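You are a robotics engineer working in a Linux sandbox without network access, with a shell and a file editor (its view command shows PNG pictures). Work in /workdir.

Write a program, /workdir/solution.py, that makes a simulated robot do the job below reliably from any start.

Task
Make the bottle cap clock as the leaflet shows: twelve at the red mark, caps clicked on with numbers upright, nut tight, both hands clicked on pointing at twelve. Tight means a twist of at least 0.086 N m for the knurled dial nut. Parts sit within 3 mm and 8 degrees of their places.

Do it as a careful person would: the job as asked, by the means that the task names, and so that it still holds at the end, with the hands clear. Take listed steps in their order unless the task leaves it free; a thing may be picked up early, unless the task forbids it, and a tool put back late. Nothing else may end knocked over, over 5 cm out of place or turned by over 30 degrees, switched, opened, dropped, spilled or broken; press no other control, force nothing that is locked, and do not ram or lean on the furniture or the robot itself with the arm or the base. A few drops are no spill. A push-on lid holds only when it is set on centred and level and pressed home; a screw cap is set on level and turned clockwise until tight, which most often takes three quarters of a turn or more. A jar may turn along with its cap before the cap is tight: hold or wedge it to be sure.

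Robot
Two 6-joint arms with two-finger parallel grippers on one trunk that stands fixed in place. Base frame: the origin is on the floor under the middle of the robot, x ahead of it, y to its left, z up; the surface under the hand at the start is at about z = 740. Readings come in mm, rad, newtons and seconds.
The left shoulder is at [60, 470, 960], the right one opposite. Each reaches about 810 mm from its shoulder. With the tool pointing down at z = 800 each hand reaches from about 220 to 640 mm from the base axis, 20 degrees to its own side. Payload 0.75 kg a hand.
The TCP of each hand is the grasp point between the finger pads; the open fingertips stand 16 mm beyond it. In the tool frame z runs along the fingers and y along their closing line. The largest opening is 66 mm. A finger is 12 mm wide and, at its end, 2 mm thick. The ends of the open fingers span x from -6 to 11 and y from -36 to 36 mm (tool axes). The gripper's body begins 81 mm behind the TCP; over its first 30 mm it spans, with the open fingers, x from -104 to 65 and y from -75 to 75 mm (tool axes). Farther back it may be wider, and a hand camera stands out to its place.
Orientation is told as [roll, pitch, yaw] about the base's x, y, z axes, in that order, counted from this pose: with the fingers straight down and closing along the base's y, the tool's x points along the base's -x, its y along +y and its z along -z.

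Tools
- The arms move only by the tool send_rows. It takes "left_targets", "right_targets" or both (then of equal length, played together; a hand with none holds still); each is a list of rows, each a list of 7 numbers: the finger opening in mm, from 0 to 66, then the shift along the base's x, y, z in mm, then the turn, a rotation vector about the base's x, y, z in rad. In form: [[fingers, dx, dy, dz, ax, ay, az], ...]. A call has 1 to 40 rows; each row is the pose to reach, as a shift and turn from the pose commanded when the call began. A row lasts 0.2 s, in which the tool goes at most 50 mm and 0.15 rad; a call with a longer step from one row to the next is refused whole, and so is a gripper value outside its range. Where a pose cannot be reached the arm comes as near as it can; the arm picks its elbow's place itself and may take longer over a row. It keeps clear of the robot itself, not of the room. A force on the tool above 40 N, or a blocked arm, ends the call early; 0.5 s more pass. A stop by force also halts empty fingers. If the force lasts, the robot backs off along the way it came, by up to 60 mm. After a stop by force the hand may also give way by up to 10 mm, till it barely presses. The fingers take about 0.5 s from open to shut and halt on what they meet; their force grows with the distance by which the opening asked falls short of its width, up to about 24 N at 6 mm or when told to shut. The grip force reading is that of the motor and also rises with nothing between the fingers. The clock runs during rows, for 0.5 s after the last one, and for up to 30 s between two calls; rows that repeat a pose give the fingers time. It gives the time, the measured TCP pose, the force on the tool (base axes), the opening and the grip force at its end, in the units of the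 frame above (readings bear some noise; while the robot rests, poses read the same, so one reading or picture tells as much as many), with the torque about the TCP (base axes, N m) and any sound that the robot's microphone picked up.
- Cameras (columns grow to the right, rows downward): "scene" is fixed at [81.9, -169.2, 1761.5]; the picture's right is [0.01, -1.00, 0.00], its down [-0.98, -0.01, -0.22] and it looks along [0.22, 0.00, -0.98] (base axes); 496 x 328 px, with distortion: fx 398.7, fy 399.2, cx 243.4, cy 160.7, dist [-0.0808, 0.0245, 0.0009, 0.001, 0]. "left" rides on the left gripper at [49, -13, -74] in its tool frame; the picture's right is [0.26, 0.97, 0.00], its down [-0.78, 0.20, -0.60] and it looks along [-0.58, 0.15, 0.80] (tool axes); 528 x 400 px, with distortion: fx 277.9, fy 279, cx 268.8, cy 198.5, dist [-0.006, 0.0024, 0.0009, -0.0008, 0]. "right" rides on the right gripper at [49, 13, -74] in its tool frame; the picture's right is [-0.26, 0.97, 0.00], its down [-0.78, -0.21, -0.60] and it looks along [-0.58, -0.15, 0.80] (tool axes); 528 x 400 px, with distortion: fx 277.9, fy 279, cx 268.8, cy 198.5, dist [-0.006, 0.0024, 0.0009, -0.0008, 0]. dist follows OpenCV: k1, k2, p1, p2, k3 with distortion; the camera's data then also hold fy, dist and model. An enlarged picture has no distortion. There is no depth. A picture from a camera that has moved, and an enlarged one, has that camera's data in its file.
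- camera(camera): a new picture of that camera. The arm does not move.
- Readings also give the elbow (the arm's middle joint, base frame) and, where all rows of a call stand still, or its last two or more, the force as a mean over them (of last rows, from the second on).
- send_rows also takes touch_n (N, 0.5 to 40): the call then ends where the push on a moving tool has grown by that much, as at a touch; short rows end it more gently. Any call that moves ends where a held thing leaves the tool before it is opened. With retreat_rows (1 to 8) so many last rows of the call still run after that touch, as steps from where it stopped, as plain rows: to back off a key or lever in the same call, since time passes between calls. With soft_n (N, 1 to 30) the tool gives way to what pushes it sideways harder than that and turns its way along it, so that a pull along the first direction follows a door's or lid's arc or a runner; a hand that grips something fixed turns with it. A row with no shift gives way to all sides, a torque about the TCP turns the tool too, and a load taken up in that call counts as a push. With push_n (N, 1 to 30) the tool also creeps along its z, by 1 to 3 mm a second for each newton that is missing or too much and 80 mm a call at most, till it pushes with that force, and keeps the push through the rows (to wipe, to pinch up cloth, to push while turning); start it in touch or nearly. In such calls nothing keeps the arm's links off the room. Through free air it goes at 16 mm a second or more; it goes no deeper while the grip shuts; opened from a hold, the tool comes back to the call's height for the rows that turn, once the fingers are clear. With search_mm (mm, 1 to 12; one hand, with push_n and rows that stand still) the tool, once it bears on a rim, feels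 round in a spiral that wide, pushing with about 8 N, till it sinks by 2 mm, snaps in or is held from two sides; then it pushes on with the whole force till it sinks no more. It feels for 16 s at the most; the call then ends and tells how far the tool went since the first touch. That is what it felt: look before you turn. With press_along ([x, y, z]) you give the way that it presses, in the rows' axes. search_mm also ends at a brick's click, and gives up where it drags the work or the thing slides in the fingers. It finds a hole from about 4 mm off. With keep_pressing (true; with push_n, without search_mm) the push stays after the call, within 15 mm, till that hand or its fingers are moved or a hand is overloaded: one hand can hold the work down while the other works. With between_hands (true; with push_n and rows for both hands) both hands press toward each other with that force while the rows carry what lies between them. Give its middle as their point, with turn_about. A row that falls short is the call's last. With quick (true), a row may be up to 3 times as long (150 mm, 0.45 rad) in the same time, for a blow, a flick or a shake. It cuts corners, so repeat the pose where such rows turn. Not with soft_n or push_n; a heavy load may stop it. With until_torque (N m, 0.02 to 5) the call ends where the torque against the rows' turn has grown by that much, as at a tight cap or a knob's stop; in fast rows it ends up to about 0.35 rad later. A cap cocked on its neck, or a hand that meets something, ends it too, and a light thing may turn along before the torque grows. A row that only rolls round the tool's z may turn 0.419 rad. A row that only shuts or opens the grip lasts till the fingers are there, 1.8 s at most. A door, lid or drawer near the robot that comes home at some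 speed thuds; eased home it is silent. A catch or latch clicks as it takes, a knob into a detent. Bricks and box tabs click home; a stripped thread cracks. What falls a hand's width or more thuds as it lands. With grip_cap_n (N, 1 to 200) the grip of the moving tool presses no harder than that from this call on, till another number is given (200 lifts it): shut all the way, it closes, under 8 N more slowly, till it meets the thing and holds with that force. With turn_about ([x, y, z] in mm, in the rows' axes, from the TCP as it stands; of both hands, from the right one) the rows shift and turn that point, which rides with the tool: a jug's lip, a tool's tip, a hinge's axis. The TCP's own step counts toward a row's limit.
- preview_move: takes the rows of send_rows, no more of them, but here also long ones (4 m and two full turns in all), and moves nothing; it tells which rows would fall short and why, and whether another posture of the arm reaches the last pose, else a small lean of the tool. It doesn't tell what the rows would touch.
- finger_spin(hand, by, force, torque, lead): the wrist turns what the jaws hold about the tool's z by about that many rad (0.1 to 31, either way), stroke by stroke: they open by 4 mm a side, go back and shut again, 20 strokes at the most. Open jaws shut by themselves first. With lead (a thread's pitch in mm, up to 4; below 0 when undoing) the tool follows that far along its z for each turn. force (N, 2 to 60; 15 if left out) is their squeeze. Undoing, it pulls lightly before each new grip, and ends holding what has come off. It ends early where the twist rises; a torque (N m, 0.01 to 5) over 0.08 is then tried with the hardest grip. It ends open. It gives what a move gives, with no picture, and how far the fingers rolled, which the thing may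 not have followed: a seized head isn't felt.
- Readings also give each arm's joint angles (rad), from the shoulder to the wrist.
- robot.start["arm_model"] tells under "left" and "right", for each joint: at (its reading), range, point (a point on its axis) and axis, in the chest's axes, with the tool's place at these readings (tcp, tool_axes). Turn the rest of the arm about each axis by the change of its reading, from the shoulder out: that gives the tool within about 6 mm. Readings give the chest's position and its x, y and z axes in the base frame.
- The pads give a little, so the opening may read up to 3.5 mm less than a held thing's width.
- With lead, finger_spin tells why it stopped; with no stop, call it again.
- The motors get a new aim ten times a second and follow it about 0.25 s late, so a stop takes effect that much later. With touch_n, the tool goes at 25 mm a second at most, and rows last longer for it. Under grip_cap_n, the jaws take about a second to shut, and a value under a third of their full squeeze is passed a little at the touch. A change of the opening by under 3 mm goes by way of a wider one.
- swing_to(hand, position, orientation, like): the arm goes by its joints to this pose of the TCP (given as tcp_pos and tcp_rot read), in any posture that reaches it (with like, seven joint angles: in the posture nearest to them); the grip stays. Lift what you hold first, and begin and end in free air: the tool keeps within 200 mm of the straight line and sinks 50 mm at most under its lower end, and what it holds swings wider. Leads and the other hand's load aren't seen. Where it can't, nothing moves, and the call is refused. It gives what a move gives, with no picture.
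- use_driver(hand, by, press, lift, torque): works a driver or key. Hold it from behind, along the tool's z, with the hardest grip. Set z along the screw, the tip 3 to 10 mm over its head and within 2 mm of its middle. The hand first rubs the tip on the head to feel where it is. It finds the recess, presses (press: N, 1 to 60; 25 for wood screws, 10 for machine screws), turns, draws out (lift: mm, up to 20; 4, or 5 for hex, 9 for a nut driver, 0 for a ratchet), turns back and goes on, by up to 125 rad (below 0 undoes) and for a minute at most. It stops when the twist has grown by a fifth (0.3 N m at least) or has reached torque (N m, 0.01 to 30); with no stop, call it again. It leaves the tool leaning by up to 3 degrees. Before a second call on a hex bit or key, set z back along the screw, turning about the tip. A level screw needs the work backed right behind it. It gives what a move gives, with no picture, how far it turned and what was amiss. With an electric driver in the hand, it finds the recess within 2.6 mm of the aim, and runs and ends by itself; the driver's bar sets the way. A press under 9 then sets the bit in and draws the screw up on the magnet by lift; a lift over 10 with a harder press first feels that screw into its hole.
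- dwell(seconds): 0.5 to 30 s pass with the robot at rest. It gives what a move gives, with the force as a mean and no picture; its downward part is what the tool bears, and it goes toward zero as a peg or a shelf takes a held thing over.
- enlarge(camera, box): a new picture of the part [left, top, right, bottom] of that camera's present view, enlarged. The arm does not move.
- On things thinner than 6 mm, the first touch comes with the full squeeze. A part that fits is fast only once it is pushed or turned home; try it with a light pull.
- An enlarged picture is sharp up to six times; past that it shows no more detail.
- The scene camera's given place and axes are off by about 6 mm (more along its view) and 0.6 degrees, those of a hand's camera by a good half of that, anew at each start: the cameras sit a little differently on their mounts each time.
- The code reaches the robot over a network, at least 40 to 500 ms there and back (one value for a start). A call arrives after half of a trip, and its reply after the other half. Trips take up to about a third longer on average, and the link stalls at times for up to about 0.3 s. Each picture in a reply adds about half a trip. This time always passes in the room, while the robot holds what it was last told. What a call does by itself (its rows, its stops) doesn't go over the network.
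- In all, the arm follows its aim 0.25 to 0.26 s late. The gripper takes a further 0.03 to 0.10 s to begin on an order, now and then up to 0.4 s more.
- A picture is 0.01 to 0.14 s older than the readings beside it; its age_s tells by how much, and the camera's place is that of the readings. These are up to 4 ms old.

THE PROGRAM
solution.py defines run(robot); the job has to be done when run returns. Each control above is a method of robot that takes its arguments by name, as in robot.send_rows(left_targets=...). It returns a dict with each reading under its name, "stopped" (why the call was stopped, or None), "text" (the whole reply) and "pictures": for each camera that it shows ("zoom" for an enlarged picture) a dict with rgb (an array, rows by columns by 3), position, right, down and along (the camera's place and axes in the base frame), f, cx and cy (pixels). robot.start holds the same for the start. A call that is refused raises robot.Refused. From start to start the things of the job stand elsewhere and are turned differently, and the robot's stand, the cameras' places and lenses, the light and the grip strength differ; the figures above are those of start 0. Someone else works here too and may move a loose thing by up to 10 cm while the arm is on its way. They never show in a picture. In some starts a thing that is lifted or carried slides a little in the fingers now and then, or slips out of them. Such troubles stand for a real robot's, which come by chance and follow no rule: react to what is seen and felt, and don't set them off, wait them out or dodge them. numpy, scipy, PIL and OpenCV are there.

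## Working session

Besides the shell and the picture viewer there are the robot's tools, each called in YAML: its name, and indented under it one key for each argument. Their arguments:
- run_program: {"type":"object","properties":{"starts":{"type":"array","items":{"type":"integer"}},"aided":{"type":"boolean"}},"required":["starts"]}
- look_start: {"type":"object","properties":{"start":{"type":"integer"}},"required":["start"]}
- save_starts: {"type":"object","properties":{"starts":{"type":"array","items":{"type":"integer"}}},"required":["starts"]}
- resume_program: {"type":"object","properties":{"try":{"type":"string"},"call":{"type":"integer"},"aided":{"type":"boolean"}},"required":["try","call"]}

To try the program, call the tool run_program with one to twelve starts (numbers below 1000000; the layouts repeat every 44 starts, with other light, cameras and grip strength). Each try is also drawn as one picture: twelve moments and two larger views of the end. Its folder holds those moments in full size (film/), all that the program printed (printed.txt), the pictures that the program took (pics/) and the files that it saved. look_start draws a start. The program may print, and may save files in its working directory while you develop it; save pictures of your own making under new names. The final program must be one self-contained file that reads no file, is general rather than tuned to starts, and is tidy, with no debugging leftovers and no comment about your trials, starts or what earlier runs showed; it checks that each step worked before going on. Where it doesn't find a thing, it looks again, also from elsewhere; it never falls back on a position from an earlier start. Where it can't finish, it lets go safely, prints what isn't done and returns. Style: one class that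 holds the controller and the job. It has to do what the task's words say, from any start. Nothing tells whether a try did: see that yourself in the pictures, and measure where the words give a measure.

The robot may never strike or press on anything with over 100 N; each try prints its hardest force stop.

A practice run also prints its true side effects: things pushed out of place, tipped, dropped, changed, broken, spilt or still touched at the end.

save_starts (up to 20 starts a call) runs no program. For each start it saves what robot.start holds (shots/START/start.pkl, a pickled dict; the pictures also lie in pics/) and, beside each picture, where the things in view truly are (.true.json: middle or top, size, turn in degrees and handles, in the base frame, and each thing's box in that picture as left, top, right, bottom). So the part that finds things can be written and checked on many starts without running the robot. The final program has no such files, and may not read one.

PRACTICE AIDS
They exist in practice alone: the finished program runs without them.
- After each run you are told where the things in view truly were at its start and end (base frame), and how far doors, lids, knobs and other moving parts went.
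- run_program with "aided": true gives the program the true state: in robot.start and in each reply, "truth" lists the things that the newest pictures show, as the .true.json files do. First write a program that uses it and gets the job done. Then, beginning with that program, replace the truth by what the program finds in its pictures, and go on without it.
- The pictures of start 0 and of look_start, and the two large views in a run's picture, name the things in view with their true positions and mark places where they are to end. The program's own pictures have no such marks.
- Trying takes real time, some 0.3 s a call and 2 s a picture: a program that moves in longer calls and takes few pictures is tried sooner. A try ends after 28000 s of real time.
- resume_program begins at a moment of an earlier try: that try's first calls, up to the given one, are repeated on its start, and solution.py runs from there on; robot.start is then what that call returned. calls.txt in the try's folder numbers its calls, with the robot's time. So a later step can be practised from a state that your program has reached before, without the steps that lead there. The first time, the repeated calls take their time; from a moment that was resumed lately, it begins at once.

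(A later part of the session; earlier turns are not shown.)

```bash
cd /workdir && cat src/70_steps.py; cat dev/dbg.py dev/full.py dev/chaos.py; cat mk.sh res.sh
```

```text
    # ---- the job

    def bring_dial(self, parts, reach=EASY_REACH, urgent=False):
        """Draws the dial to where it covers none of these parts and their seats are within a reach.

        Unless that is urgent, it has to gain much. For the hands it goes back toward its own place.
        True if the dial was moved.
        """
        dial, shoulders = self.dial(), np.array([arm.shoulder[:2] for arm in self.arms])
        here, gap, reach = dial[:2, 3], 16 + 16 * urgent, reach - 25 * urgent
        home, homing = here - self.drawn, 4 if parts[0].kind == "hand" and not urgent else 0.3
        lying = [part for part in self.parts if not part.done and part.pose is not None and not self.is_on_dial(part.pose)]
        solid = np.array([part.stand[:2, 3] for part in self.parts if part.stand is not None]
                         + [part.pose[:2, 3] for part in lying] + [here + 1000])
        wanted = [(part.pose[:2, 3], part.radius) for part in parts if any(part is other for other in lying)]
        for part in parts if urgent else []:
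            if part.pose is None:
                way = (min(solid - here, key=size) if part.lost_at is None else part.lost_at[:2] - here) + 1e-6
                wanted.append((here + way * min(1, DIAL_RADIUS / size(way)), part.radius))

        def trouble(middle):
            excess = [max(DIAL_RADIUS + radius + gap - size(middle - place), 0) for place, radius in wanted]
            for part in parts:
                reaches = np.linalg.norm(middle + (dial[:3, :3] @ part.seat[:3, 3])[:2] - shoulders, axis=1)
                if not part.hour and any(part is other for other in lying):
                    reaches = reaches[np.linalg.norm(part.pose[:2, 3] - shoulders, axis=1).argmin()]
                excess.append(max(reaches.min() - reach, 0))
            return 3 * size(excess) + 0.1 * size(middle - here) + homing * max(size(middle - home) - 38, 0)

        def is_free(middle):
            distances = np.linalg.norm(np.linspace(here, middle, 6)[:, None] - solid, axis=2)
            return (size(middle - home) <= max(DIAL_LEEWAY + 20 * urgent, size(here - home))
                    and min(self.nearest_x, here[0]) <= middle[0] <= max(home[0], here[0])
                    and (distances >= np.minimum(distances[0], STAND_GAP)).all())

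        shifts = np.arange(-100, 101, 5)
        best = min(filter(is_free, (here + shift for shift in product(shifts, shifts))), key=trouble)
        debug('bring', here, best, trouble(here), trouble(best), urgent)
        return trouble(best) < trouble(here) - (5 if urgent else 40) and self.move_dial(best)

    def hand_over(self, part):
        """Lays a part on the dial's face, from where it is easier to carry on. False if that gains nothing."""
        dial, handy = self.dial(), self.is_on_dial(part.pose) and self.grip_depth(part)[1] and lean_of(part.pose) < 0.05
        targets = [(cost, place) for cost, place in self.room_on_dial(part)
                   if not handy or cost < self.lay_cost(part.pose) - 0.5]
        plan = targets and self.plan(part, targets)
        if not plan:
            return False
        arm, grip, target = plan
        debug('hand over', part.name, arm.name, lean_of(grip @ pose(rotation=TOOL_DOWN)), np.degrees(yaw_of(target)))
        self.pick(arm, part, grip)
        self.find_dial([arm])
        self.set_down(arm, self.dial() @ invert(dial) @ target)
        return True

    def carry(self, part):
        """Carries a part toward its seat. Gives its pose relative to the seat if it has been put there."""
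        seats = [part.seat @ pose(rotation=about_z(k * np.pi / 6)) for k in range(12 if is_round(part) else 1)]
        plan = self.plan(part, [(0, self.dial() @ seat) for seat in seats])
        if plan is None:
            if part.hour and self.hand_over(part) or self.bring_dial([part], urgent=True) or self.hand_over(part):
                return None
            raise Setback(f"no arm can carry the {part.name} to its place")
        arm, grip, target = plan
        debug('plan', part.name, arm.name, lean_of(grip @ pose(rotation=TOOL_DOWN)), np.degrees(yaw_of(part.pose @ grip @ pose(rotation=TOOL_DOWN))))
        target = invert(self.dial()) @ target
        self.pick(arm, part, grip)
        self.put_on(arm, target)
        return self.misplacement(arm, part)

    def advance(self, part):
        """Takes the next steps with a part. True once it is seen, and heard or felt, to be fast in its place."""
        if not self.dial_known:
            self.find_dial()
        if part.pose is None:
            self.survey([part], part.lost_at)
        if part.pose is None:
            self.bring_dial([part], urgent=True)
            raise Setback(f"the {part.name} is nowhere to be seen")
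        if is_overturned(part.pose):
            self.turn_over(part)
            return False
        error = invert(self.dial() @ part.seat) @ part.pose
        if not is_near_seat(part, error) or part.presses >= 2 and not part.clicked:
            error = self.carry(part)
        if is_near_seat(part, error) and part.kind == "nut":
            self.tighten(part)
            return True
        if is_near_seat(part, error) and not is_fast(part, error):
            error = self.misplacement(self.press_home(part), part)
        return is_fast(part, error)

    def recover(self):
        """Empties the hands and lifts them after a setback."""
        self.dial_known = False
        for arm in sorted(self.arms, key=self.holds):
            for _ in range(2):
                with suppress(Setback):
                    if self.holds(arm):
                        self.lay_aside(arm)
            if arm.part:
                self.lose(arm.part, apply(self.tool(arm), TIP))
                arm.part = None
            if not arm.parked:
                self.back_off(arm)

    def persist(self, step, *arguments):
        """Repeats a step until it tells that it is done, starting afresh after each setback."""
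        reason = None
        for _ in range(14):
            try:
                if reason:
                    self.recover()
                reason = None
                if step(*arguments):
                    return
            except (Setback, self.robot.Refused) as setback:
                reason = Setback(setback)
                debug('SETBACK', setback)
        raise reason or Setback(f"the {self.in_work.name} does not stay in its place")

    def prepare(self):
        """Gets to know the arms' errors, the dial and the parts."""
        for arm in self.arms:
            self.park(arm)
        for arm in reversed(self.arms):
            if not arm.calibrated:
                self.calibrate(arm)
        self.survey(self.parts)
        rows = sorted(part.pose[0, 3] for part in self.parts if part.hour and part.pose is not None)
        self.nearest_x = rows[2] + 8 if len(rows) > 8 else self.dial()[0, 3]
        return True

    def make_room(self, part):
        """Brings the dial to where the remaining parts of this kind are easy to put on."""
        if not self.dial_known:
            self.find_dial()
        self.bring_dial([other for other in self.parts if not other.done and other.kind == part.kind])
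        return True

    def assemble(self, part):
        self.in_work = part
        self.persist(self.make_room, part)
        self.persist(self.advance, part)
        part.done = True

    def inspect(self):
        """Looks over the finished clock. A part that has left its place counts as not done."""
        self.dial_known = False
        self.find_dial()
        for part in self.parts:
            if part.hour or part is self.parts[-1]:
                arm = self.go_to_view(self.place_of(part)[:3, 3] - 25 * UP) if part.done else None
                if arm:
                    part.done = is_fast(part, self.misplacement(arm, part))
        return True

    def withdraw(self):
        """Lets go of everything and takes both hands clear."""
        self.recover()
        for arm in self.arms:
            self.park(arm)
        return True

    def build(self):
        try:
            self.persist(self.prepare)
            for _ in range(2):
                if undone := [part for part in self.parts if not part.done]:
                    for part in undone:
                        self.assemble(part)
                    self.persist(self.inspect)
        except Setback as reason:
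            print(f"Stopped, because {reason}.")
        with suppress(Setback):
            self.persist(self.withdraw)
        undone = [part.name for part in self.parts if not part.done]
        print(f"Not done: {', '.join(undone)}." if undone else "The clock is made.")


def run(robot):
    ClockBuilder(robot).build()

import pickle, time as _time, os
np.set_printoptions(precision=2,suppress=True,linewidth=200)
LOUD=('SETBACK','END'); LOG=[]; SPY=None; OUT=open('trace.txt','w',buffering=1)
def say(*a,loud=False):
    print(*a,file=OUT)
    if loud: print(*a)
def debug(tag,*a,view=None,arm=None,part=None,fit=None,**kw):
    if tag is not None: say(f'{SPY.t:.0f}s #{SPY.n}',tag,*[round(float(x),2) if isinstance(x,float) else x for x in a],loud=tag in LOUD)
    if view is not None:
        c=SPY.c; pic=dict(SPY.pic); pic['rgb']=cv2.imencode('.png',pic['rgb'])[1]
        LOG.append(dict(tag=tag or ('part' if part else 'survey'),n=SPY.n,pic=pic,C=c.camera(arm,view),mount=c.mount(arm),D=c.dial(),width=arm.width,arm=arm.name,name=part and part.name,F=fit and fit.frame,counts=fit and fit.counts,**kw))
class Spy:
    def __init__(s,rb): s.rb=rb; s.start=rb.start; s.Refused=rb.Refused; s.n=0; s.pic=None; s.t=0; s.truth=None; s.replies=[]; s.c=None
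    def __getattr__(s,name):
        def call(**kw):
            r=getattr(s.rb,name)(**kw); s.n+=1; s.t=r.get('time',s.t)
            if r.get('pictures'): s.pic=list(r['pictures'].values())[0]
            if r.get('truth'): s.truth=r['truth']
            s.replies.append((name,{k:v for k,v in kw.items()},{k:v for k,v in r.items() if k not in('pictures','truth')}))
            ex=[l for l in r['text'].split('\n') if not l.startswith(('left_','right_','chest','time','taken','stops so far')) and 'joints allow' not in l and 'of its own' not in l]
            if (ex or r['stopped']): say(f'  [{s.n}] {name}',ex)
            return r
        return call
def snapshot(c):
    d={k:v for k,v in c.__dict__.items() if k not in('robot','reply')}; outs=[p.outline for p in c.parts]
    for p in c.parts: p.outline=None
    pickle.dump(d,open(f'state_{SPY.n}.pkl','wb'))
    for p,o in zip(c.parts,outs): p.outline=o
def restore(rb,run,n):
    c=ClockBuilder.__new__(ClockBuilder); c.__dict__.update(pickle.load(open(f'/workdir/runs/{run}/state_{n}.pkl','rb'))); c.robot=rb; rb.n=n
    for p,f in zip(c.parts,make_parts()):
        for k,v in f.__dict__.items():
            if k not in('pose','done','stand','lost_at','presses','clicked'): setattr(p,k,v)
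    c.pin.heights=(0,0,0)
    return c
_assemble=ClockBuilder.assemble
def _asm(c,part):
    snapshot(c); debug('=====',part.name); _assemble(c,part)
ClockBuilder.assemble=_asm
RESUME=None
def run(robot):
    global SPY
    SPY=rb=Spy(robot); rb.c=c=restore(rb,*RESUME) if RESUME else ClockBuilder(rb)
    try: body(c,rb)
    finally: pickle.dump(LOG,open('log.pkl','wb')); pickle.dump(rb.replies,open('replies.pkl','wb'))
def body(c,rb): c.build()

RNG=None; DROPS={}
_line_up=ClockBuilder.line_up
def _lu(c,arm,target):
    part=arm.part
    if DROPS.get(part.name,0)>0:
        DROPS[part.name]-=1
        goal=c.dial()@target@invert(arm.held); c.rise(arm); arm.parked=False
        path=c.path(arm,[c.lifted(goal)],150); k=int(RNG.uniform(0.05,0.95)*len(path))
        debug('CHAOS',part.name,k,len(path))
        if k: c.follow(arm,path[:k])
        p,arm.part=arm.part,None
        c.follow(arm,path[k:k+3],arm.width+8); arm.part=p
        c.set_fingers(arm,0)
    return _line_up(c,arm,target)
ClockBuilder.line_up=_lu
_survey=ClockBuilder.survey
def _sv(c,parts,near=None):
    _survey(c,parts,near)
    if near is not None:
        key=parts[0].name.split()[0]
        debug('  truth',[t for t in (SPY.truth or []) if key in str(t.get('name')) and key!='cap'])
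ClockBuilder.survey=_sv
def body(c,rb):
    global RNG
    RNG=np.random.default_rng(int(abs(rb.start['right_tcp_pos'][0]*1000+rb.start['left_tcp_pos'][1]*77)))
    c.persist(c.prepare)
    for p in c.parts[12:]:
        DROPS[p.name]=2
        try: c.assemble(p); debug('END',p.name,'done')
        except Setback as e:
            debug('END',p.name,'FAILED',e)
            with suppress(Setback): c.recover()
    c.persist(c.withdraw)
LOUD=('END',)
#!/bin/bash
cd /workdir; cat src/[0-9]*.py "$@" > solution.py; python3 -c "import solution"
#!/bin/bash
# res.sh RUN CALL extras...
cd /workdir; r=$1; n=$2; shift 2; echo "RESUME=('$r',$n)" > /tmp/res.py; ./mk.sh dev/dbg.py "$@" /tmp/res.py; rm -f trace.txt
```

View /workdir/start0/pics/000_scene.png

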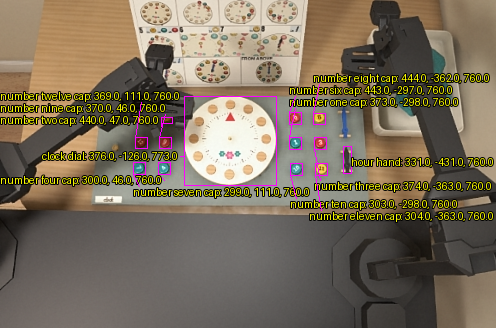

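```bash
cd /workdir && ls runs | tail -20; wc -l runs/022_start203/trace.txt; grep -n -v '^  \[' runs/022_start203/trace.txt | cut -c1-220 | sed -n 1,20p; grep -n 'nut' runs/022_start203/trace.txt | cut -c1-200 | head -30
```

```text
020_start2
020_start4
020_start5
020_start7
021_start133
021_start135
021_start136
021_start143
021_start144
021_start145
021_start152
021_start164
022_start133
022_start178
022_start182
022_start186
022_start192
022_start195
022_start203
022_start213
2064 runs/022_start203/trace.txt
1:12s #6 dial moved [-16.26 -77.38   1.04] 1.64 [(49, 50), (20, 20), (51, 51), (24, 24), (11, 12), (101, 102)]
2:68s #28 calibrated right 2 [0.7 0.3 0.7 0.5 0.7 0.9 0.9 0.7 0.4 0.3 0.2] [ 433.83 -131.97  774.5     0.03]
3:132s #53 calibrated left 2 [0.4 0.3 0.5 1.7 0.6 0.8 1.4 2.2 1.2 0.2 0.3] [ 430.03 -130.57  776.07    0.04]
4:190s #77 calibrated left 2 [0.3 0.5 0.5 1.8 0.6 0.9 1.3 1.9 1.  0.4 0.4] [ 429.98 -130.56  776.08    0.04]
5:194s #80 found cap 12 [476.07 109.34 764.26] 0.0
6:194s #81 found cap 9 [475.26  43.97 764.27] 0.0
7:194s #82 found cap 7 [405.61 109.96 763.68] 0.0
8:194s #83 found cap 2 [546.32  42.92 763.53] 0.0
9:194s #84 found cap 5 [547.46 108.46 763.03] 0.0
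10:194s #85 found washer [461.22 177.62 759.88] 0.0
11:194s #87 survey left [424.98 109.44 763.58] ['cap 1', 'cap 3', 'cap 4', 'cap 6', 'cap 8', 'cap 10', 'cap 11', 'nut', 'hour hand', 'minute hand']
12:210s #90 found cap 4 [405.7   43.53 762.17] 0.0
13:210s #96 survey left [354.98 109.44 763.58] ['cap 1', 'cap 3', 'cap 6', 'cap 8', 'cap 10', 'cap 11', 'nut', 'hour hand', 'minute hand']
14:224s #100 found cap 1 [ 471.43 -302.05  763.54] 0.0
15:224s #101 found cap 10 [ 400.89 -301.29  762.81] 0.0
16:224s #102 found cap 3 [ 470.76 -367.65  763.41] 0.0
17:224s #103 found cap 6 [ 541.85 -302.82  763.58] 0.0
18:224s #104 found cap 8 [ 541.64 -368.35  763.19] 0.0
19:224s #105 found cap 11 [ 400.52 -366.88  762.84] 0.0
20:224s #106 found hour hand [ 410.12 -434.98  764.04] 0.0
11:194s #87 survey left [424.98 109.44 763.58] ['cap 1', 'cap 3', 'cap 4', 'cap 6', 'cap 8', 'cap 10', 'cap 11', 'nut', 'hour hand', 'minute hand']
13:210s #96 survey left [354.98 109.44 763.58] ['cap 1', 'cap 3', 'cap 6', 'cap 8', 'cap 10', 'cap 11', 'nut', 'hour hand', 'minute hand']
21:224s #106 survey right [ 424.98 -360.56  763.58] ['nut', 'minute hand']
22:240s #108 survey right [ 354.98 -360.56  763.58] ['nut', 'minute hand']
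23:244s #111 found minute hand [ 504.49 -436.25  763.41] 0.0
24:244s #111 survey right [ 424.98 -440.56  763.58] ['nut']
25:248s #113 survey right [ 354.98 -440.56  763.58] ['nut']
26:254s #117 found nut [531.97 176.86 760.68] 0.0
73:407s #214 ===== nut
75:407s #214 plan nut left 0.6 30.0
80:436s #230 CHAOS nut 14 18
83:458s #241 found nut [526.66 171.04 759.16] 0.48
85:458s #241   truth [{'name': 'knurled dial nut', 'centre': [520.0, 175.0, 757.0], 'size': [20.0, 19.0, 6.0], 'yaw': 113.0, 'tilt': 36, 'foot_top_z': [747.0, 768.0]}]
86:458s #241 plan nut left 0.6 -93.97
92:511s #277 SETBACK the fingers did not close well on the nut
93:524s #282 plan nut left 0.6 -122.76
94:536s #285 SETBACK the nut is not where it was
95:560s #295 found nut [513.34 170.03 756.3 ] 0.0
97:560s #295   truth [{'name': 'knurled dial nut', 'centre': [507.0, 172.0, 752.0], 'size': [20.0, 19.0, 6.0], 'yaw': 50.0, 'tilt': 180, 'foot_top_z': [749.0, 755.0]}]
98:560s #295 plan nut left 0.6 30.0
104:581s #307 CHAOS nut 11 19
105:588s #310 SETBACK the nut is no longer between the fingers
106:600s #318 found nut [452.63  11.85 782.32] 0.0
108:600s #318   truth [{'name': 'knurled dial nut', 'centre': [447.0, 15.0, 778.0], 'size': [20.0, 19.0, 6.0], 'yaw': -6.0, 'tilt': 180, 'foot_top_z': [775.0, 781.0]}]
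109:600s #318 plan nut left 0.5 -30.0
395:1457s #822 SETBACK the nut does not get tight
697:2336s #1339 SETBACK the nut does not get tight
943:3103s #1796 SETBACK the nut does not get tight
1192:3876s #2263 SETBACK the nut does not get tight
1269:4110s #2397 SETBACK the nut is not to be seen between the fingers
```

```bash
cd /workdir && sed -n 106,175p runs/022_start203/trace.txt | cut -c1-200; grep -n 'stroke' runs/022_start203/trace.txt | sed -n 1,26p
```

```text
600s #318 found nut [452.63  11.85 782.32] 0.0
600s #318 survey right [440.12 -42.18 776.32] []
600s #318   truth [{'name': 'knurled dial nut', 'centre': [447.0, 15.0, 778.0], 'size': [20.0, 19.0, 6.0], 'yaw': -6.0, 'tilt': 180, 'foot_top_z': [775.0, 781.0]}]
600s #318 plan nut left 0.5 -30.0
610s #321   seen 22 [-2.45  0.63  0.94] 0.01
618s #327   seen 0 [-0.49  0.28  0.58] 0.03
622s #329   at grip [-0.01  0.13  1.26]
623s #330   touch [-0.2  -0.2  -0.25]
624s #331   width 18.9
630s #334   dial [-0.32  0.14 -0.07]
630s #335   held 18.9 True [ 2.07 -0.65  0.28] [-2.34 -2.97 -0.  ]
634s #338   dial [-0.03 -0.02 -0.14]
634s #339   held 18.9 True [-0.03 -0.04  0.02] [-0.03 -0.17  0.  ]
644s #346   hover [-0.15  0.04 21.56]
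646s #347    down [-0.02  0.4  15.21]
648s #348    down [ 0.98 -1.31 11.06]
649s #349    down [ 0.72 -0.61  9.63]
651s #350    down [0.61 0.91 4.67]
654s #354   result [-0.4   0.6   1.23] [0.67 0.56 0.  ] False
654s #354 bring [420.62 -86.86] [420.62 -91.86] 1.44 0.5 False
672s #359   seen 22 [-0.34 -1.31 -0.8 ] 0.01
691s #373   seen 0 [-0.29  0.02  1.42] 0.0
694s #375   at grip [-0.52  0.21  0.8 ]
697s #377    twist -2.19 0.01 18.9 [ 0.19  1.51 -0.35]
699s #378    twist -1.84 0.05 18.9 [ 0.05  1.63 -0.13]
700s #379    twist -1.49 -0.01 18.9 [ 0.62  2.43 -0.23]
700s #379  stroke -1.5 0 0.06
718s #391    twist -2.19 0.0 18.5 [ 0.44  0.99 -0.21]
720s #392    twist -1.84 -0.03 18.5 [ 0.42  1.22 -0.46]
722s #393    twist -1.49 -0.04 18.5 [ 0.05  1.19 -0.27]
723s #394    twist -1.14 -0.01 18.5 [ 0.76  1.61 -0.26]
725s #395    twist -0.79 -0.01 18.5 [ 0.65  1.56 -0.13]
726s #396    twist -0.44 0.0 18.2 [ 1.07  1.73 -0.27]
728s #397    twist -0.09 0.0 18.2 [ 1.06  1.62 -0.21]
729s #398    twist 0.26 0.0 18.2 [ 0.96  1.83 -0.45]
731s #399    twist 0.61 -0.01 18.2 [ 1.28  1.16 -0.4 ]
732s #400    twist 0.96 -0.03 18.2 [ 1.25  1.01 -0.26]
734s #401    twist 1.31 -0.03 18.2 [ 1.09  0.67 -0.34]
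736s #402    twist 1.66 0.03 18.2 [ 0.93  0.04 -0.34]
737s #403    twist 2.01 0.0 18.2 [ 0.85 -0.17 -0.61]
739s #404    twist 2.36 0.02 18.2 [ 0.39 -0.57 -0.39]
740s #405    twist 2.6 0.02 18.2 [ 0.45 -0.59 -0.49]
740s #405  stroke 0.2 0 0.05
762s #416    twist -2.19 0.01 18.5 [ 0.28  0.97 -0.25]
763s #417    twist -1.84 0.01 18.5 [ 0.13  1.37 -0.33]
765s #418    twist -1.49 0.04 18.5 [ 0.41  1.76 -0.33]
766s #419    twist -1.14 0.01 18.5 [ 0.48  2.43 -0.36]
768s #420    twist -0.79 -0.02 18.5 [ 0.72  2.55 -0.5 ]
768s #420  stroke 0.36 0 0.05
785s #431    twist -2.2 0.03 18.5 [ 0.59  0.   -0.47]
786s #432    twist -1.85 0.02 18.5 [ 0.76  0.62 -0.57]
788s #433    twist -1.5 0.04 18.5 [ 0.21  1.27 -0.27]
790s #434    twist -1.15 0.02 18.5 [ 0.61  1.34 -0.19]
791s #435    twist -0.8 0.03 18.5 [ 0.75  1.41 -0.33]
793s #436    twist -0.45 -0.05 18.5 [ 0.61  0.99 -0.3 ]
794s #437    twist -0.1 -0.03 18.5 [ 0.9   0.17 -0.43]
796s #438    twist 0.25 0.0 18.5 [ 0.71 -0.3  -0.55]
797s #439    twist 0.6 -0.03 18.5 [ 1.06 -0.89 -0.5 ]
799s #440    twist 0.95 -0.05 18.5 [ 0.6  -1.48 -0.44]
800s #441    twist 1.3 0.02 18.5 [ 0.56 -2.15 -0.45]
802s #442    twist 1.65 0.0 18.5 [ 0.41 -2.6  -0.37]
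802s #442  stroke 0.15 0 0.05
819s #450    twist -2.19 0.01 18.9 [-0.1   1.05 -0.19]
820s #451    twist -1.84 0.02 18.9 [-0.09  1.28 -0.36]
822s #452    twist -1.49 -0.02 18.9 [ 0.13  2.17 -0.56]
824s #453    twist -1.14 -0.06 18.9 [-0.19  1.94 -0.55]
825s #454    twist -0.79 0.02 18.9 [ 0.38  2.13 -0.3 ]
827s #455    twist -0.44 -0.03 18.9 [ 0.63  1.15 -0.25]
828s #456    twist -0.09 -0.04 18.9 [-0.05 -0.18 -0.27]
830s #457    twist 0.26 -0.01 18.9 [ 0.87 -0.62 -0.31]
132:700s #379  stroke -1.5 0 0.06
148:740s #405  stroke 0.2 0 0.05
154:768s #420  stroke 0.36 0 0.05
167:802s #442  stroke 0.15 0 0.05
179:834s #460  stroke 1.09 0 0.05
192:864s #477  stroke 1.0 0 0.05
207:903s #499  stroke 0.41 0 0.05
219:949s #526  stroke 0.38 0 0.05
231:978s #543  stroke 0.66 0 0.05
247:1023s #570  stroke 1.08 0 0.05
263:1065s #594  stroke 0.66 0 0.05
279:1108s #619  stroke 0.52 0 0.05
295:1150s #643  stroke 0.07 0 0.05
300:1173s #654  stroke 0.7 0 0.05
307:1196s #669  stroke -0.33 0 0.05
319:1227s #688  stroke 0.09 0 0.05
331:1260s #707  stroke 0.66 0 0.05
343:1291s #725  stroke 0.28 0 0.05
355:1323s #743  stroke 0.12 0 0.05
359:1346s #756  stroke 0.5 0 0.05
372:1373s #773  stroke 0.03 0 0.05
378:1393s #783  stroke 0.72 0 0.05
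382:1411s #794  stroke 0.01 0 0.05
394:1439s #812  stroke -0.24 0 0.05
414:1508s #849  stroke -1.5 0 0.04
419:1530s #860  stroke 0.09 0 0.04
```

```bash
cd /workdir && grep -h "truth" runs/022_start*/trace.txt | grep -i "nut\|washer\|hand" | grep -o "'name': '[a-z ]*', 'centre': \[[^]]*\], 'size': \[[^]]*\], 'yaw': [-0-9.]*\(, 'tilt': [0-9]*\)\?" | sed 's/.size.: \[[^]]*\], //' | sort | uniq | head -100
```

```text
'name': 'brass washer', 'centre': [362.0, 82.0, 782.0], 'yaw': -45.0, 'tilt': 90
'name': 'brass washer', 'centre': [366.0, 84.0, 778.0], 'yaw': 30.0, 'tilt': 18
'name': 'brass washer', 'centre': [410.0, -19.0, 776.0], 'yaw': 6.0, 'tilt': 0
'name': 'brass washer', 'centre': [414.0, -9.0, 776.0], 'yaw': 28.0, 'tilt': 0
'name': 'brass washer', 'centre': [418.0, -61.0, 776.0], 'yaw': 20.0, 'tilt': 0
'name': 'brass washer', 'centre': [419.0, -59.0, 776.0], 'yaw': 7.0, 'tilt': 0
'name': 'brass washer', 'centre': [432.0, 26.0, 776.0], 'yaw': 114.0, 'tilt': 180
'name': 'brass washer', 'centre': [432.0, 271.0, 750.0], 'yaw': 90.0, 'tilt': 0
'name': 'brass washer', 'centre': [440.0, 177.0, 750.0], 'yaw': -14.0, 'tilt': 180
'name': 'brass washer', 'centre': [443.0, 193.0, 750.0], 'yaw': 90.0, 'tilt': 0
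'name': 'brass washer', 'centre': [445.0, 190.0, 750.0], 'yaw': 92.0, 'tilt': 0
'name': 'brass washer', 'centre': [446.0, 191.0, 750.0], 'yaw': -115.0, 'tilt': 180
'name': 'brass washer', 'centre': [484.0, 199.0, 750.0], 'yaw': -9.0, 'tilt': 180
'name': 'brass washer', 'centre': [486.0, 203.0, 750.0], 'yaw': -11.0, 'tilt': 180
'name': 'brass washer', 'centre': [493.0, 199.0, 750.0], 'yaw': 64.0, 'tilt': 0
'name': 'hour hand', 'centre': [337.0, -287.0, 752.0], 'yaw': -93.0, 'tilt': 0
'name': 'hour hand', 'centre': [348.0, -238.0, 752.0], 'yaw': -79.0, 'tilt': 0
'name': 'hour hand', 'centre': [412.0, -282.0, 752.0], 'yaw': -89.0, 'tilt': 0
'name': 'hour hand', 'centre': [419.0, -123.0, 778.0], 'yaw': -91.0, 'tilt': 0
'name': 'hour hand', 'centre': [420.0, -117.0, 778.0], 'yaw': -92.0, 'tilt': 0
'name': 'hour hand', 'centre': [420.0, -436.0, 760.0], 'yaw': -90.0, 'tilt': 0
'name': 'hour hand', 'centre': [420.0, -80.0, 778.0], 'yaw': -73.0, 'tilt': 0
'name': 'hour hand', 'centre': [428.0, -87.0, 777.0], 'yaw': 128.0, 'tilt': 177
'name': 'hour hand', 'centre': [429.0, -233.0, 751.0], 'yaw': 99.0, 'tilt': 177
'name': 'hour hand', 'centre': [452.0, -106.0, 778.0], 'yaw': -94.0, 'tilt': 0
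'name': 'hour hand', 'centre': [453.0, -98.0, 778.0], 'yaw': -94.0, 'tilt': 0
'name': 'hour hand', 'centre': [474.0, -168.0, 752.0], 'yaw': -98.0, 'tilt': 0
'name': 'knurled dial nut', 'centre': [293.0, -242.0, 777.0], 'yaw': -133.0, 'tilt': 164
'name': 'knurled dial nut', 'centre': [411.0, 199.0, 752.0], 'yaw': 84.0, 'tilt': 0
'name': 'knurled dial nut', 'centre': [420.0, 250.0, 752.0], 'yaw': 84.0, 'tilt': 0
'name': 'knurled dial nut', 'centre': [438.0, 102.0, 752.0], 'yaw': 43.0, 'tilt': 0
'name': 'knurled dial nut', 'centre': [443.0, 127.0, 752.0], 'yaw': 59.0, 'tilt': 0
'name': 'knurled dial nut', 'centre': [447.0, 15.0, 778.0], 'yaw': -6.0, 'tilt': 180
'name': 'knurled dial nut', 'centre': [465.0, 42.0, 778.0], 'yaw': 37.0, 'tilt': 0
'name': 'knurled dial nut', 'centre': [465.0, 48.0, 778.0], 'yaw': 40.0, 'tilt': 0
'name': 'knurled dial nut', 'centre': [473.0, 64.0, 778.0], 'yaw': 78.0, 'tilt': 0
'name': 'knurled dial nut', 'centre': [477.0, 89.0, 781.0], 'yaw': 74.0, 'tilt': 15
'name': 'knurled dial nut', 'centre': [490.0, 133.0, 752.0], 'yaw': 69.0, 'tilt': 0
'name': 'knurled dial nut', 'centre': [496.0, 199.0, 752.0], 'yaw': 101.0, 'tilt': 0
'name': 'knurled dial nut', 'centre': [507.0, 172.0, 752.0], 'yaw': 50.0, 'tilt': 180
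'name': 'knurled dial nut', 'centre': [519.0, 46.0, 778.0], 'yaw': 68.0, 'tilt': 0
'name': 'knurled dial nut', 'centre': [520.0, 175.0, 757.0], 'yaw': 113.0, 'tilt': 36
'name': 'knurled dial nut', 'centre': [561.0, 236.0, 752.0], 'yaw': 91.0, 'tilt': 0
'name': 'minute hand', 'centre': [409.0, -100.0, 782.0], 'yaw': -93.0, 'tilt': 0
'name': 'minute hand', 'centre': [410.0, -99.0, 782.0], 'yaw': -92.0, 'tilt': 0
'name': 'minute hand', 'centre': [455.0, -132.0, 783.0], 'yaw': -96.0, 'tilt': 7
'name': 'minute hand', 'centre': [497.0, -67.0, 778.0], 'yaw': -77.0, 'tilt': 0
'name': 'minute hand', 'centre': [535.0, -322.0, 760.0], 'yaw': -88.0, 'tilt': 0
'name': 'minute hand', 'centre': [576.0, -321.0, 760.0], 'yaw': -86.0, 'tilt': 0
'name': 'minute hand', 'centre': [579.0, -320.0, 760.0], 'yaw': -89.0, 'tilt': 0
```

```bash
cd /workdir && cat dev/show.py; grep -n "hand" runs/022_start178/trace.txt | cut -c1-230 | sed -n 8,60p; grep -l "tilt': 177" runs/022*/trace.txt
```

```text
import sys; sys.path.insert(0,'/workdir'); sys.path.insert(0,'/workdir/dev')
from t2 import *
def load(run):
    log=[e for e in pickle.load(open(f'runs/{run}/log.pkl','rb')) if 'pic' in e]
    for e in log:
        if e['pic']['rgb'].ndim<3: e['pic']['rgb']=cv2.imdecode(e['pic']['rgb'],1)
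    return log
def view_of(e):
    v=make_view(e['pic']); hide_fingers(v,e['mount'],e['width']); return v
if __name__=='__main__':
    log=load(sys.argv[1]); sel=sys.argv[4:]; ims=[]
    for i,e in enumerate(log):
        rng=[s for s in sel if '-' in s]
        if sel and not(e['tag'] in sel or str(e.get('name')) in sel or str(e['n']) in sel or any(int(s.split('-')[0])<=e['n']<=int(s.split('-')[1]) for s in rng)): continue
        im=draw(e['pic'],view_of(e),part_of(e['name']),e['F']) if e.get('F') is not None and e.get('name') else e['pic']['rgb'][::-1,::-1,::-1].copy()
        cv2.putText(im,f"{e['n']} {e['tag']} {e.get('name')}",(4,22),0,.8,(0,255,0),2); ims.append(im)
    mont(ims,int(sys.argv[2]),w=int(sys.argv[3]))
202:886s #515 CHAOS hour hand 2 10
203:890s #518 SETBACK the hour hand is no longer between the fingers
204:897s #524 found hour hand [ 397.32 -282.16  757.22] 0.0
206:897s #524   truth [{'name': 'hour hand', 'centre': [412.0, -282.0, 752.0], 'size': [16.0, 72.0, 6.0], 'yaw': -89.0, 'tilt': 0, 'foot_top_z': [749.0, 754.0]}]
207:897s #524 plan hour hand right 0.15 172.5
213:917s #535 CHAOS hour hand 9 10
214:923s #538 SETBACK the hour hand is no longer between the fingers
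215:932s #546 found hour hand [405.5  -85.29 783.25] 0.0
217:932s #546   truth [{'name': 'hour hand', 'centre': [420.0, -80.0, 778.0], 'size': [16.0, 72.0, 6.0], 'yaw': -73.0, 'tilt': 0, 'foot_top_z': [775.0, 780.0]}]
219:932s #546 SETBACK no arm can carry the hour hand to its place
221:940s #549 SETBACK no arm can carry the hour hand to its place
223:944s #552 SETBACK no arm can carry the hour hand to its place
225:948s #555 SETBACK no arm can carry the hour hand to its place
227:952s #558 SETBACK no arm can carry the hour hand to its place
229:956s #561 SETBACK no arm can carry the hour hand to its place
231:960s #564 SETBACK no arm can carry the hour hand to its place
233:964s #567 SETBACK no arm can carry the hour hand to its place
235:968s #570 SETBACK no arm can carry the hour hand to its place
237:971s #573 SETBACK no arm can carry the hour hand to its place
239:975s #576 SETBACK no arm can carry the hour hand to its place
241:979s #579 SETBACK no arm can carry the hour hand to its place
242:979s #579 END hour hand FAILED no arm can carry the hour hand to its place
243:982s #580 ===== minute hand
245:983s #582 plan minute hand right 0.0 -0.1
250:998s #592 CHAOS minute hand 4 10
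251:1003s #595 SETBACK the minute hand is no longer between the fingers
252:1009s #601 found minute hand [ 457.71 -221.7   757.35] 0.0
256:1009s #601 SETBACK no arm can carry the minute hand to its place
258:1015s #604 SETBACK no arm can carry the minute hand to its place
260:1018s #607 SETBACK no arm can carry the minute hand to its place
262:1022s #610 SETBACK no arm can carry the minute hand to its place
264:1026s #613 SETBACK no arm can carry the minute hand to its place
266:1030s #616 SETBACK no arm can carry the minute hand to its place
268:1034s #619 SETBACK no arm can carry the minute hand to its place
270:1038s #622 SETBACK no arm can carry the minute hand to its place
272:1042s #625 SETBACK no arm can carry the minute hand to its place
274:1046s #628 SETBACK no arm can carry the minute hand to its place
276:1050s #631 SETBACK no arm can carry the minute hand to its place
278:1054s #634 SETBACK no arm can carry the minute hand to its place
280:1058s #637 SETBACK no arm can carry the minute hand to its place
281:1058s #637 END minute hand FAILED no arm can carry the minute hand to its place
runs/022_start195/trace.txt
```

```bash
cd /workdir && grep -n "hand" runs/022_start195/trace.txt | cut -c1-230 | sed -n 5,50p; python3 dev/show.py 022_start195 4 480 found; cp v/a.png v/b.png;  python3 dev/show.py 022_start203 4 480 117 241 295 318 321 327 335 354
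```

```text
20:173s #81 survey right [ 395.2  -248.38  762.53] ['cap 4', 'cap 10', 'minute hand']
21:182s #84 found minute hand [ 511.19 -323.46  761.72] 0.0
90:442s #226   truth [{'name': 'knurled dial nut', 'centre': [496.0, 199.0, 752.0], 'size': [20.0, 19.0, 6.0], 'yaw': 101.0, 'tilt': 0, 'foot_top_z': [749.0, 755.0]}, {'name': 'minute hand', 'centre': [535.0, -322.0, 760.0], 'size
101:488s #251   truth [{'name': 'knurled dial nut', 'centre': [477.0, 89.0, 781.0], 'size': [20.0, 19.0, 6.0], 'yaw': 74.0, 'tilt': 15, 'foot_top_z': [774.0, 787.0]}, {'name': 'minute hand', 'centre': [535.0, -322.0, 760.0], 'size
199:910s #476 ===== hour hand
203:929s #488 plan hour hand right 0.0 2.23
208:946s #498 CHAOS hour hand 5 10
209:951s #501 SETBACK the hour hand is no longer between the fingers
210:958s #508 found hour hand [ 416.61 -233.57  761.  ] 0.0
212:958s #508   truth [{'name': 'hour hand', 'centre': [429.0, -233.0, 751.0], 'size': [16.0, 72.0, 6.0], 'yaw': 99.0, 'tilt': 177, 'foot_top_z': [747.0, 756.0]}]
213:958s #508 plan hour hand right 0.15 24.28
218:980s #520 CHAOS hour hand 6 7
219:985s #523 SETBACK the hour hand is no longer between the fingers
220:992s #531 found hour hand [419.19 -96.73 780.63] 0.12
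222:992s #531   truth [{'name': 'hour hand', 'centre': [428.0, -87.0, 777.0], 'size': [16.0, 72.0, 6.0], 'yaw': 128.0, 'tilt': 177, 'foot_top_z': [773.0, 782.0]}]
224:992s #531 SETBACK no arm can carry the hour hand to its place
226:1001s #534 SETBACK no arm can carry the hour hand to its place
228:1005s #537 SETBACK no arm can carry the hour hand to its place
230:1009s #540 SETBACK no arm can carry the hour hand to its place
232:1013s #543 SETBACK no arm can carry the hour hand to its place
234:1017s #546 SETBACK no arm can carry the hour hand to its place
236:1022s #549 SETBACK no arm can carry the hour hand to its place
238:1025s #552 SETBACK no arm can carry the hour hand to its place
240:1029s #555 SETBACK no arm can carry the hour hand to its place
242:1034s #558 SETBACK no arm can carry the hour hand to its place
244:1038s #561 SETBACK no arm can carry the hour hand to its place
246:1042s #564 SETBACK no arm can carry the hour hand to its place
247:1042s #564 END hour hand FAILED no arm can carry the hour hand to its place
248:1045s #565 ===== minute hand
250:1046s #567 plan minute hand right 0.0 2.12
255:1061s #576 CHAOS minute hand 3 10
256:1066s #579 SETBACK the minute hand is no longer between the fingers
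257:1073s #585 found minute hand [ 492.7  -267.83  767.8 ] 0.0
260:1073s #585 plan minute hand right 0.0 4.13
265:1090s #595 CHAOS minute hand 3 8
266:1095s #598 SETBACK the minute hand is no longer between the fingers
267:1102s #604 found minute hand [ 478.76 -223.87  753.32] 0.17
271:1102s #604 SETBACK no arm can carry the minute hand to its place
273:1107s #607 SETBACK no arm can carry the minute hand to its place
275:1112s #610 SETBACK no arm can carry the minute hand to its place
277:1116s #613 SETBACK no arm can carry the minute hand to its place
279:1120s #616 SETBACK no arm can carry the minute hand to its place
281:1124s #619 SETBACK no arm can carry the minute hand to its place
283:1129s #622 SETBACK no arm can carry the minute hand to its place
285:1133s #625 SETBACK no arm can carry the minute hand to its place
287:1137s #628 SETBACK no arm can carry the minute hand to its place
```

View /workdir/v/a.png

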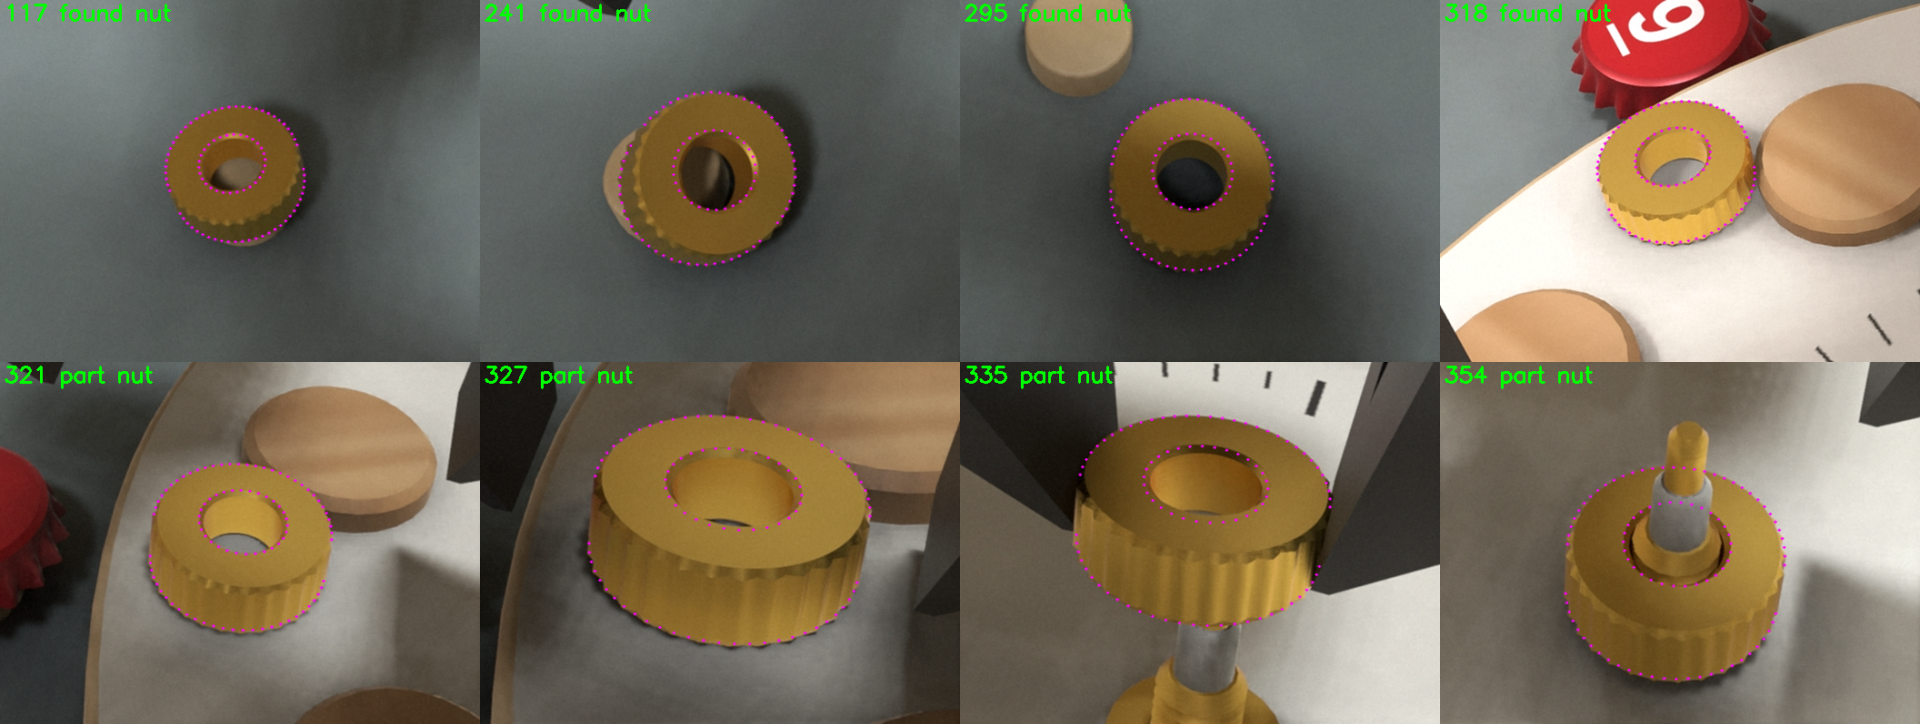

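```bash
cd /workdir && python3 dev/show.py 022_start195 4 480 84 508 511 512 513 514 515 516 517 531 585 604 490 491 492 493 494 495 496
```

```text
(no output)
```

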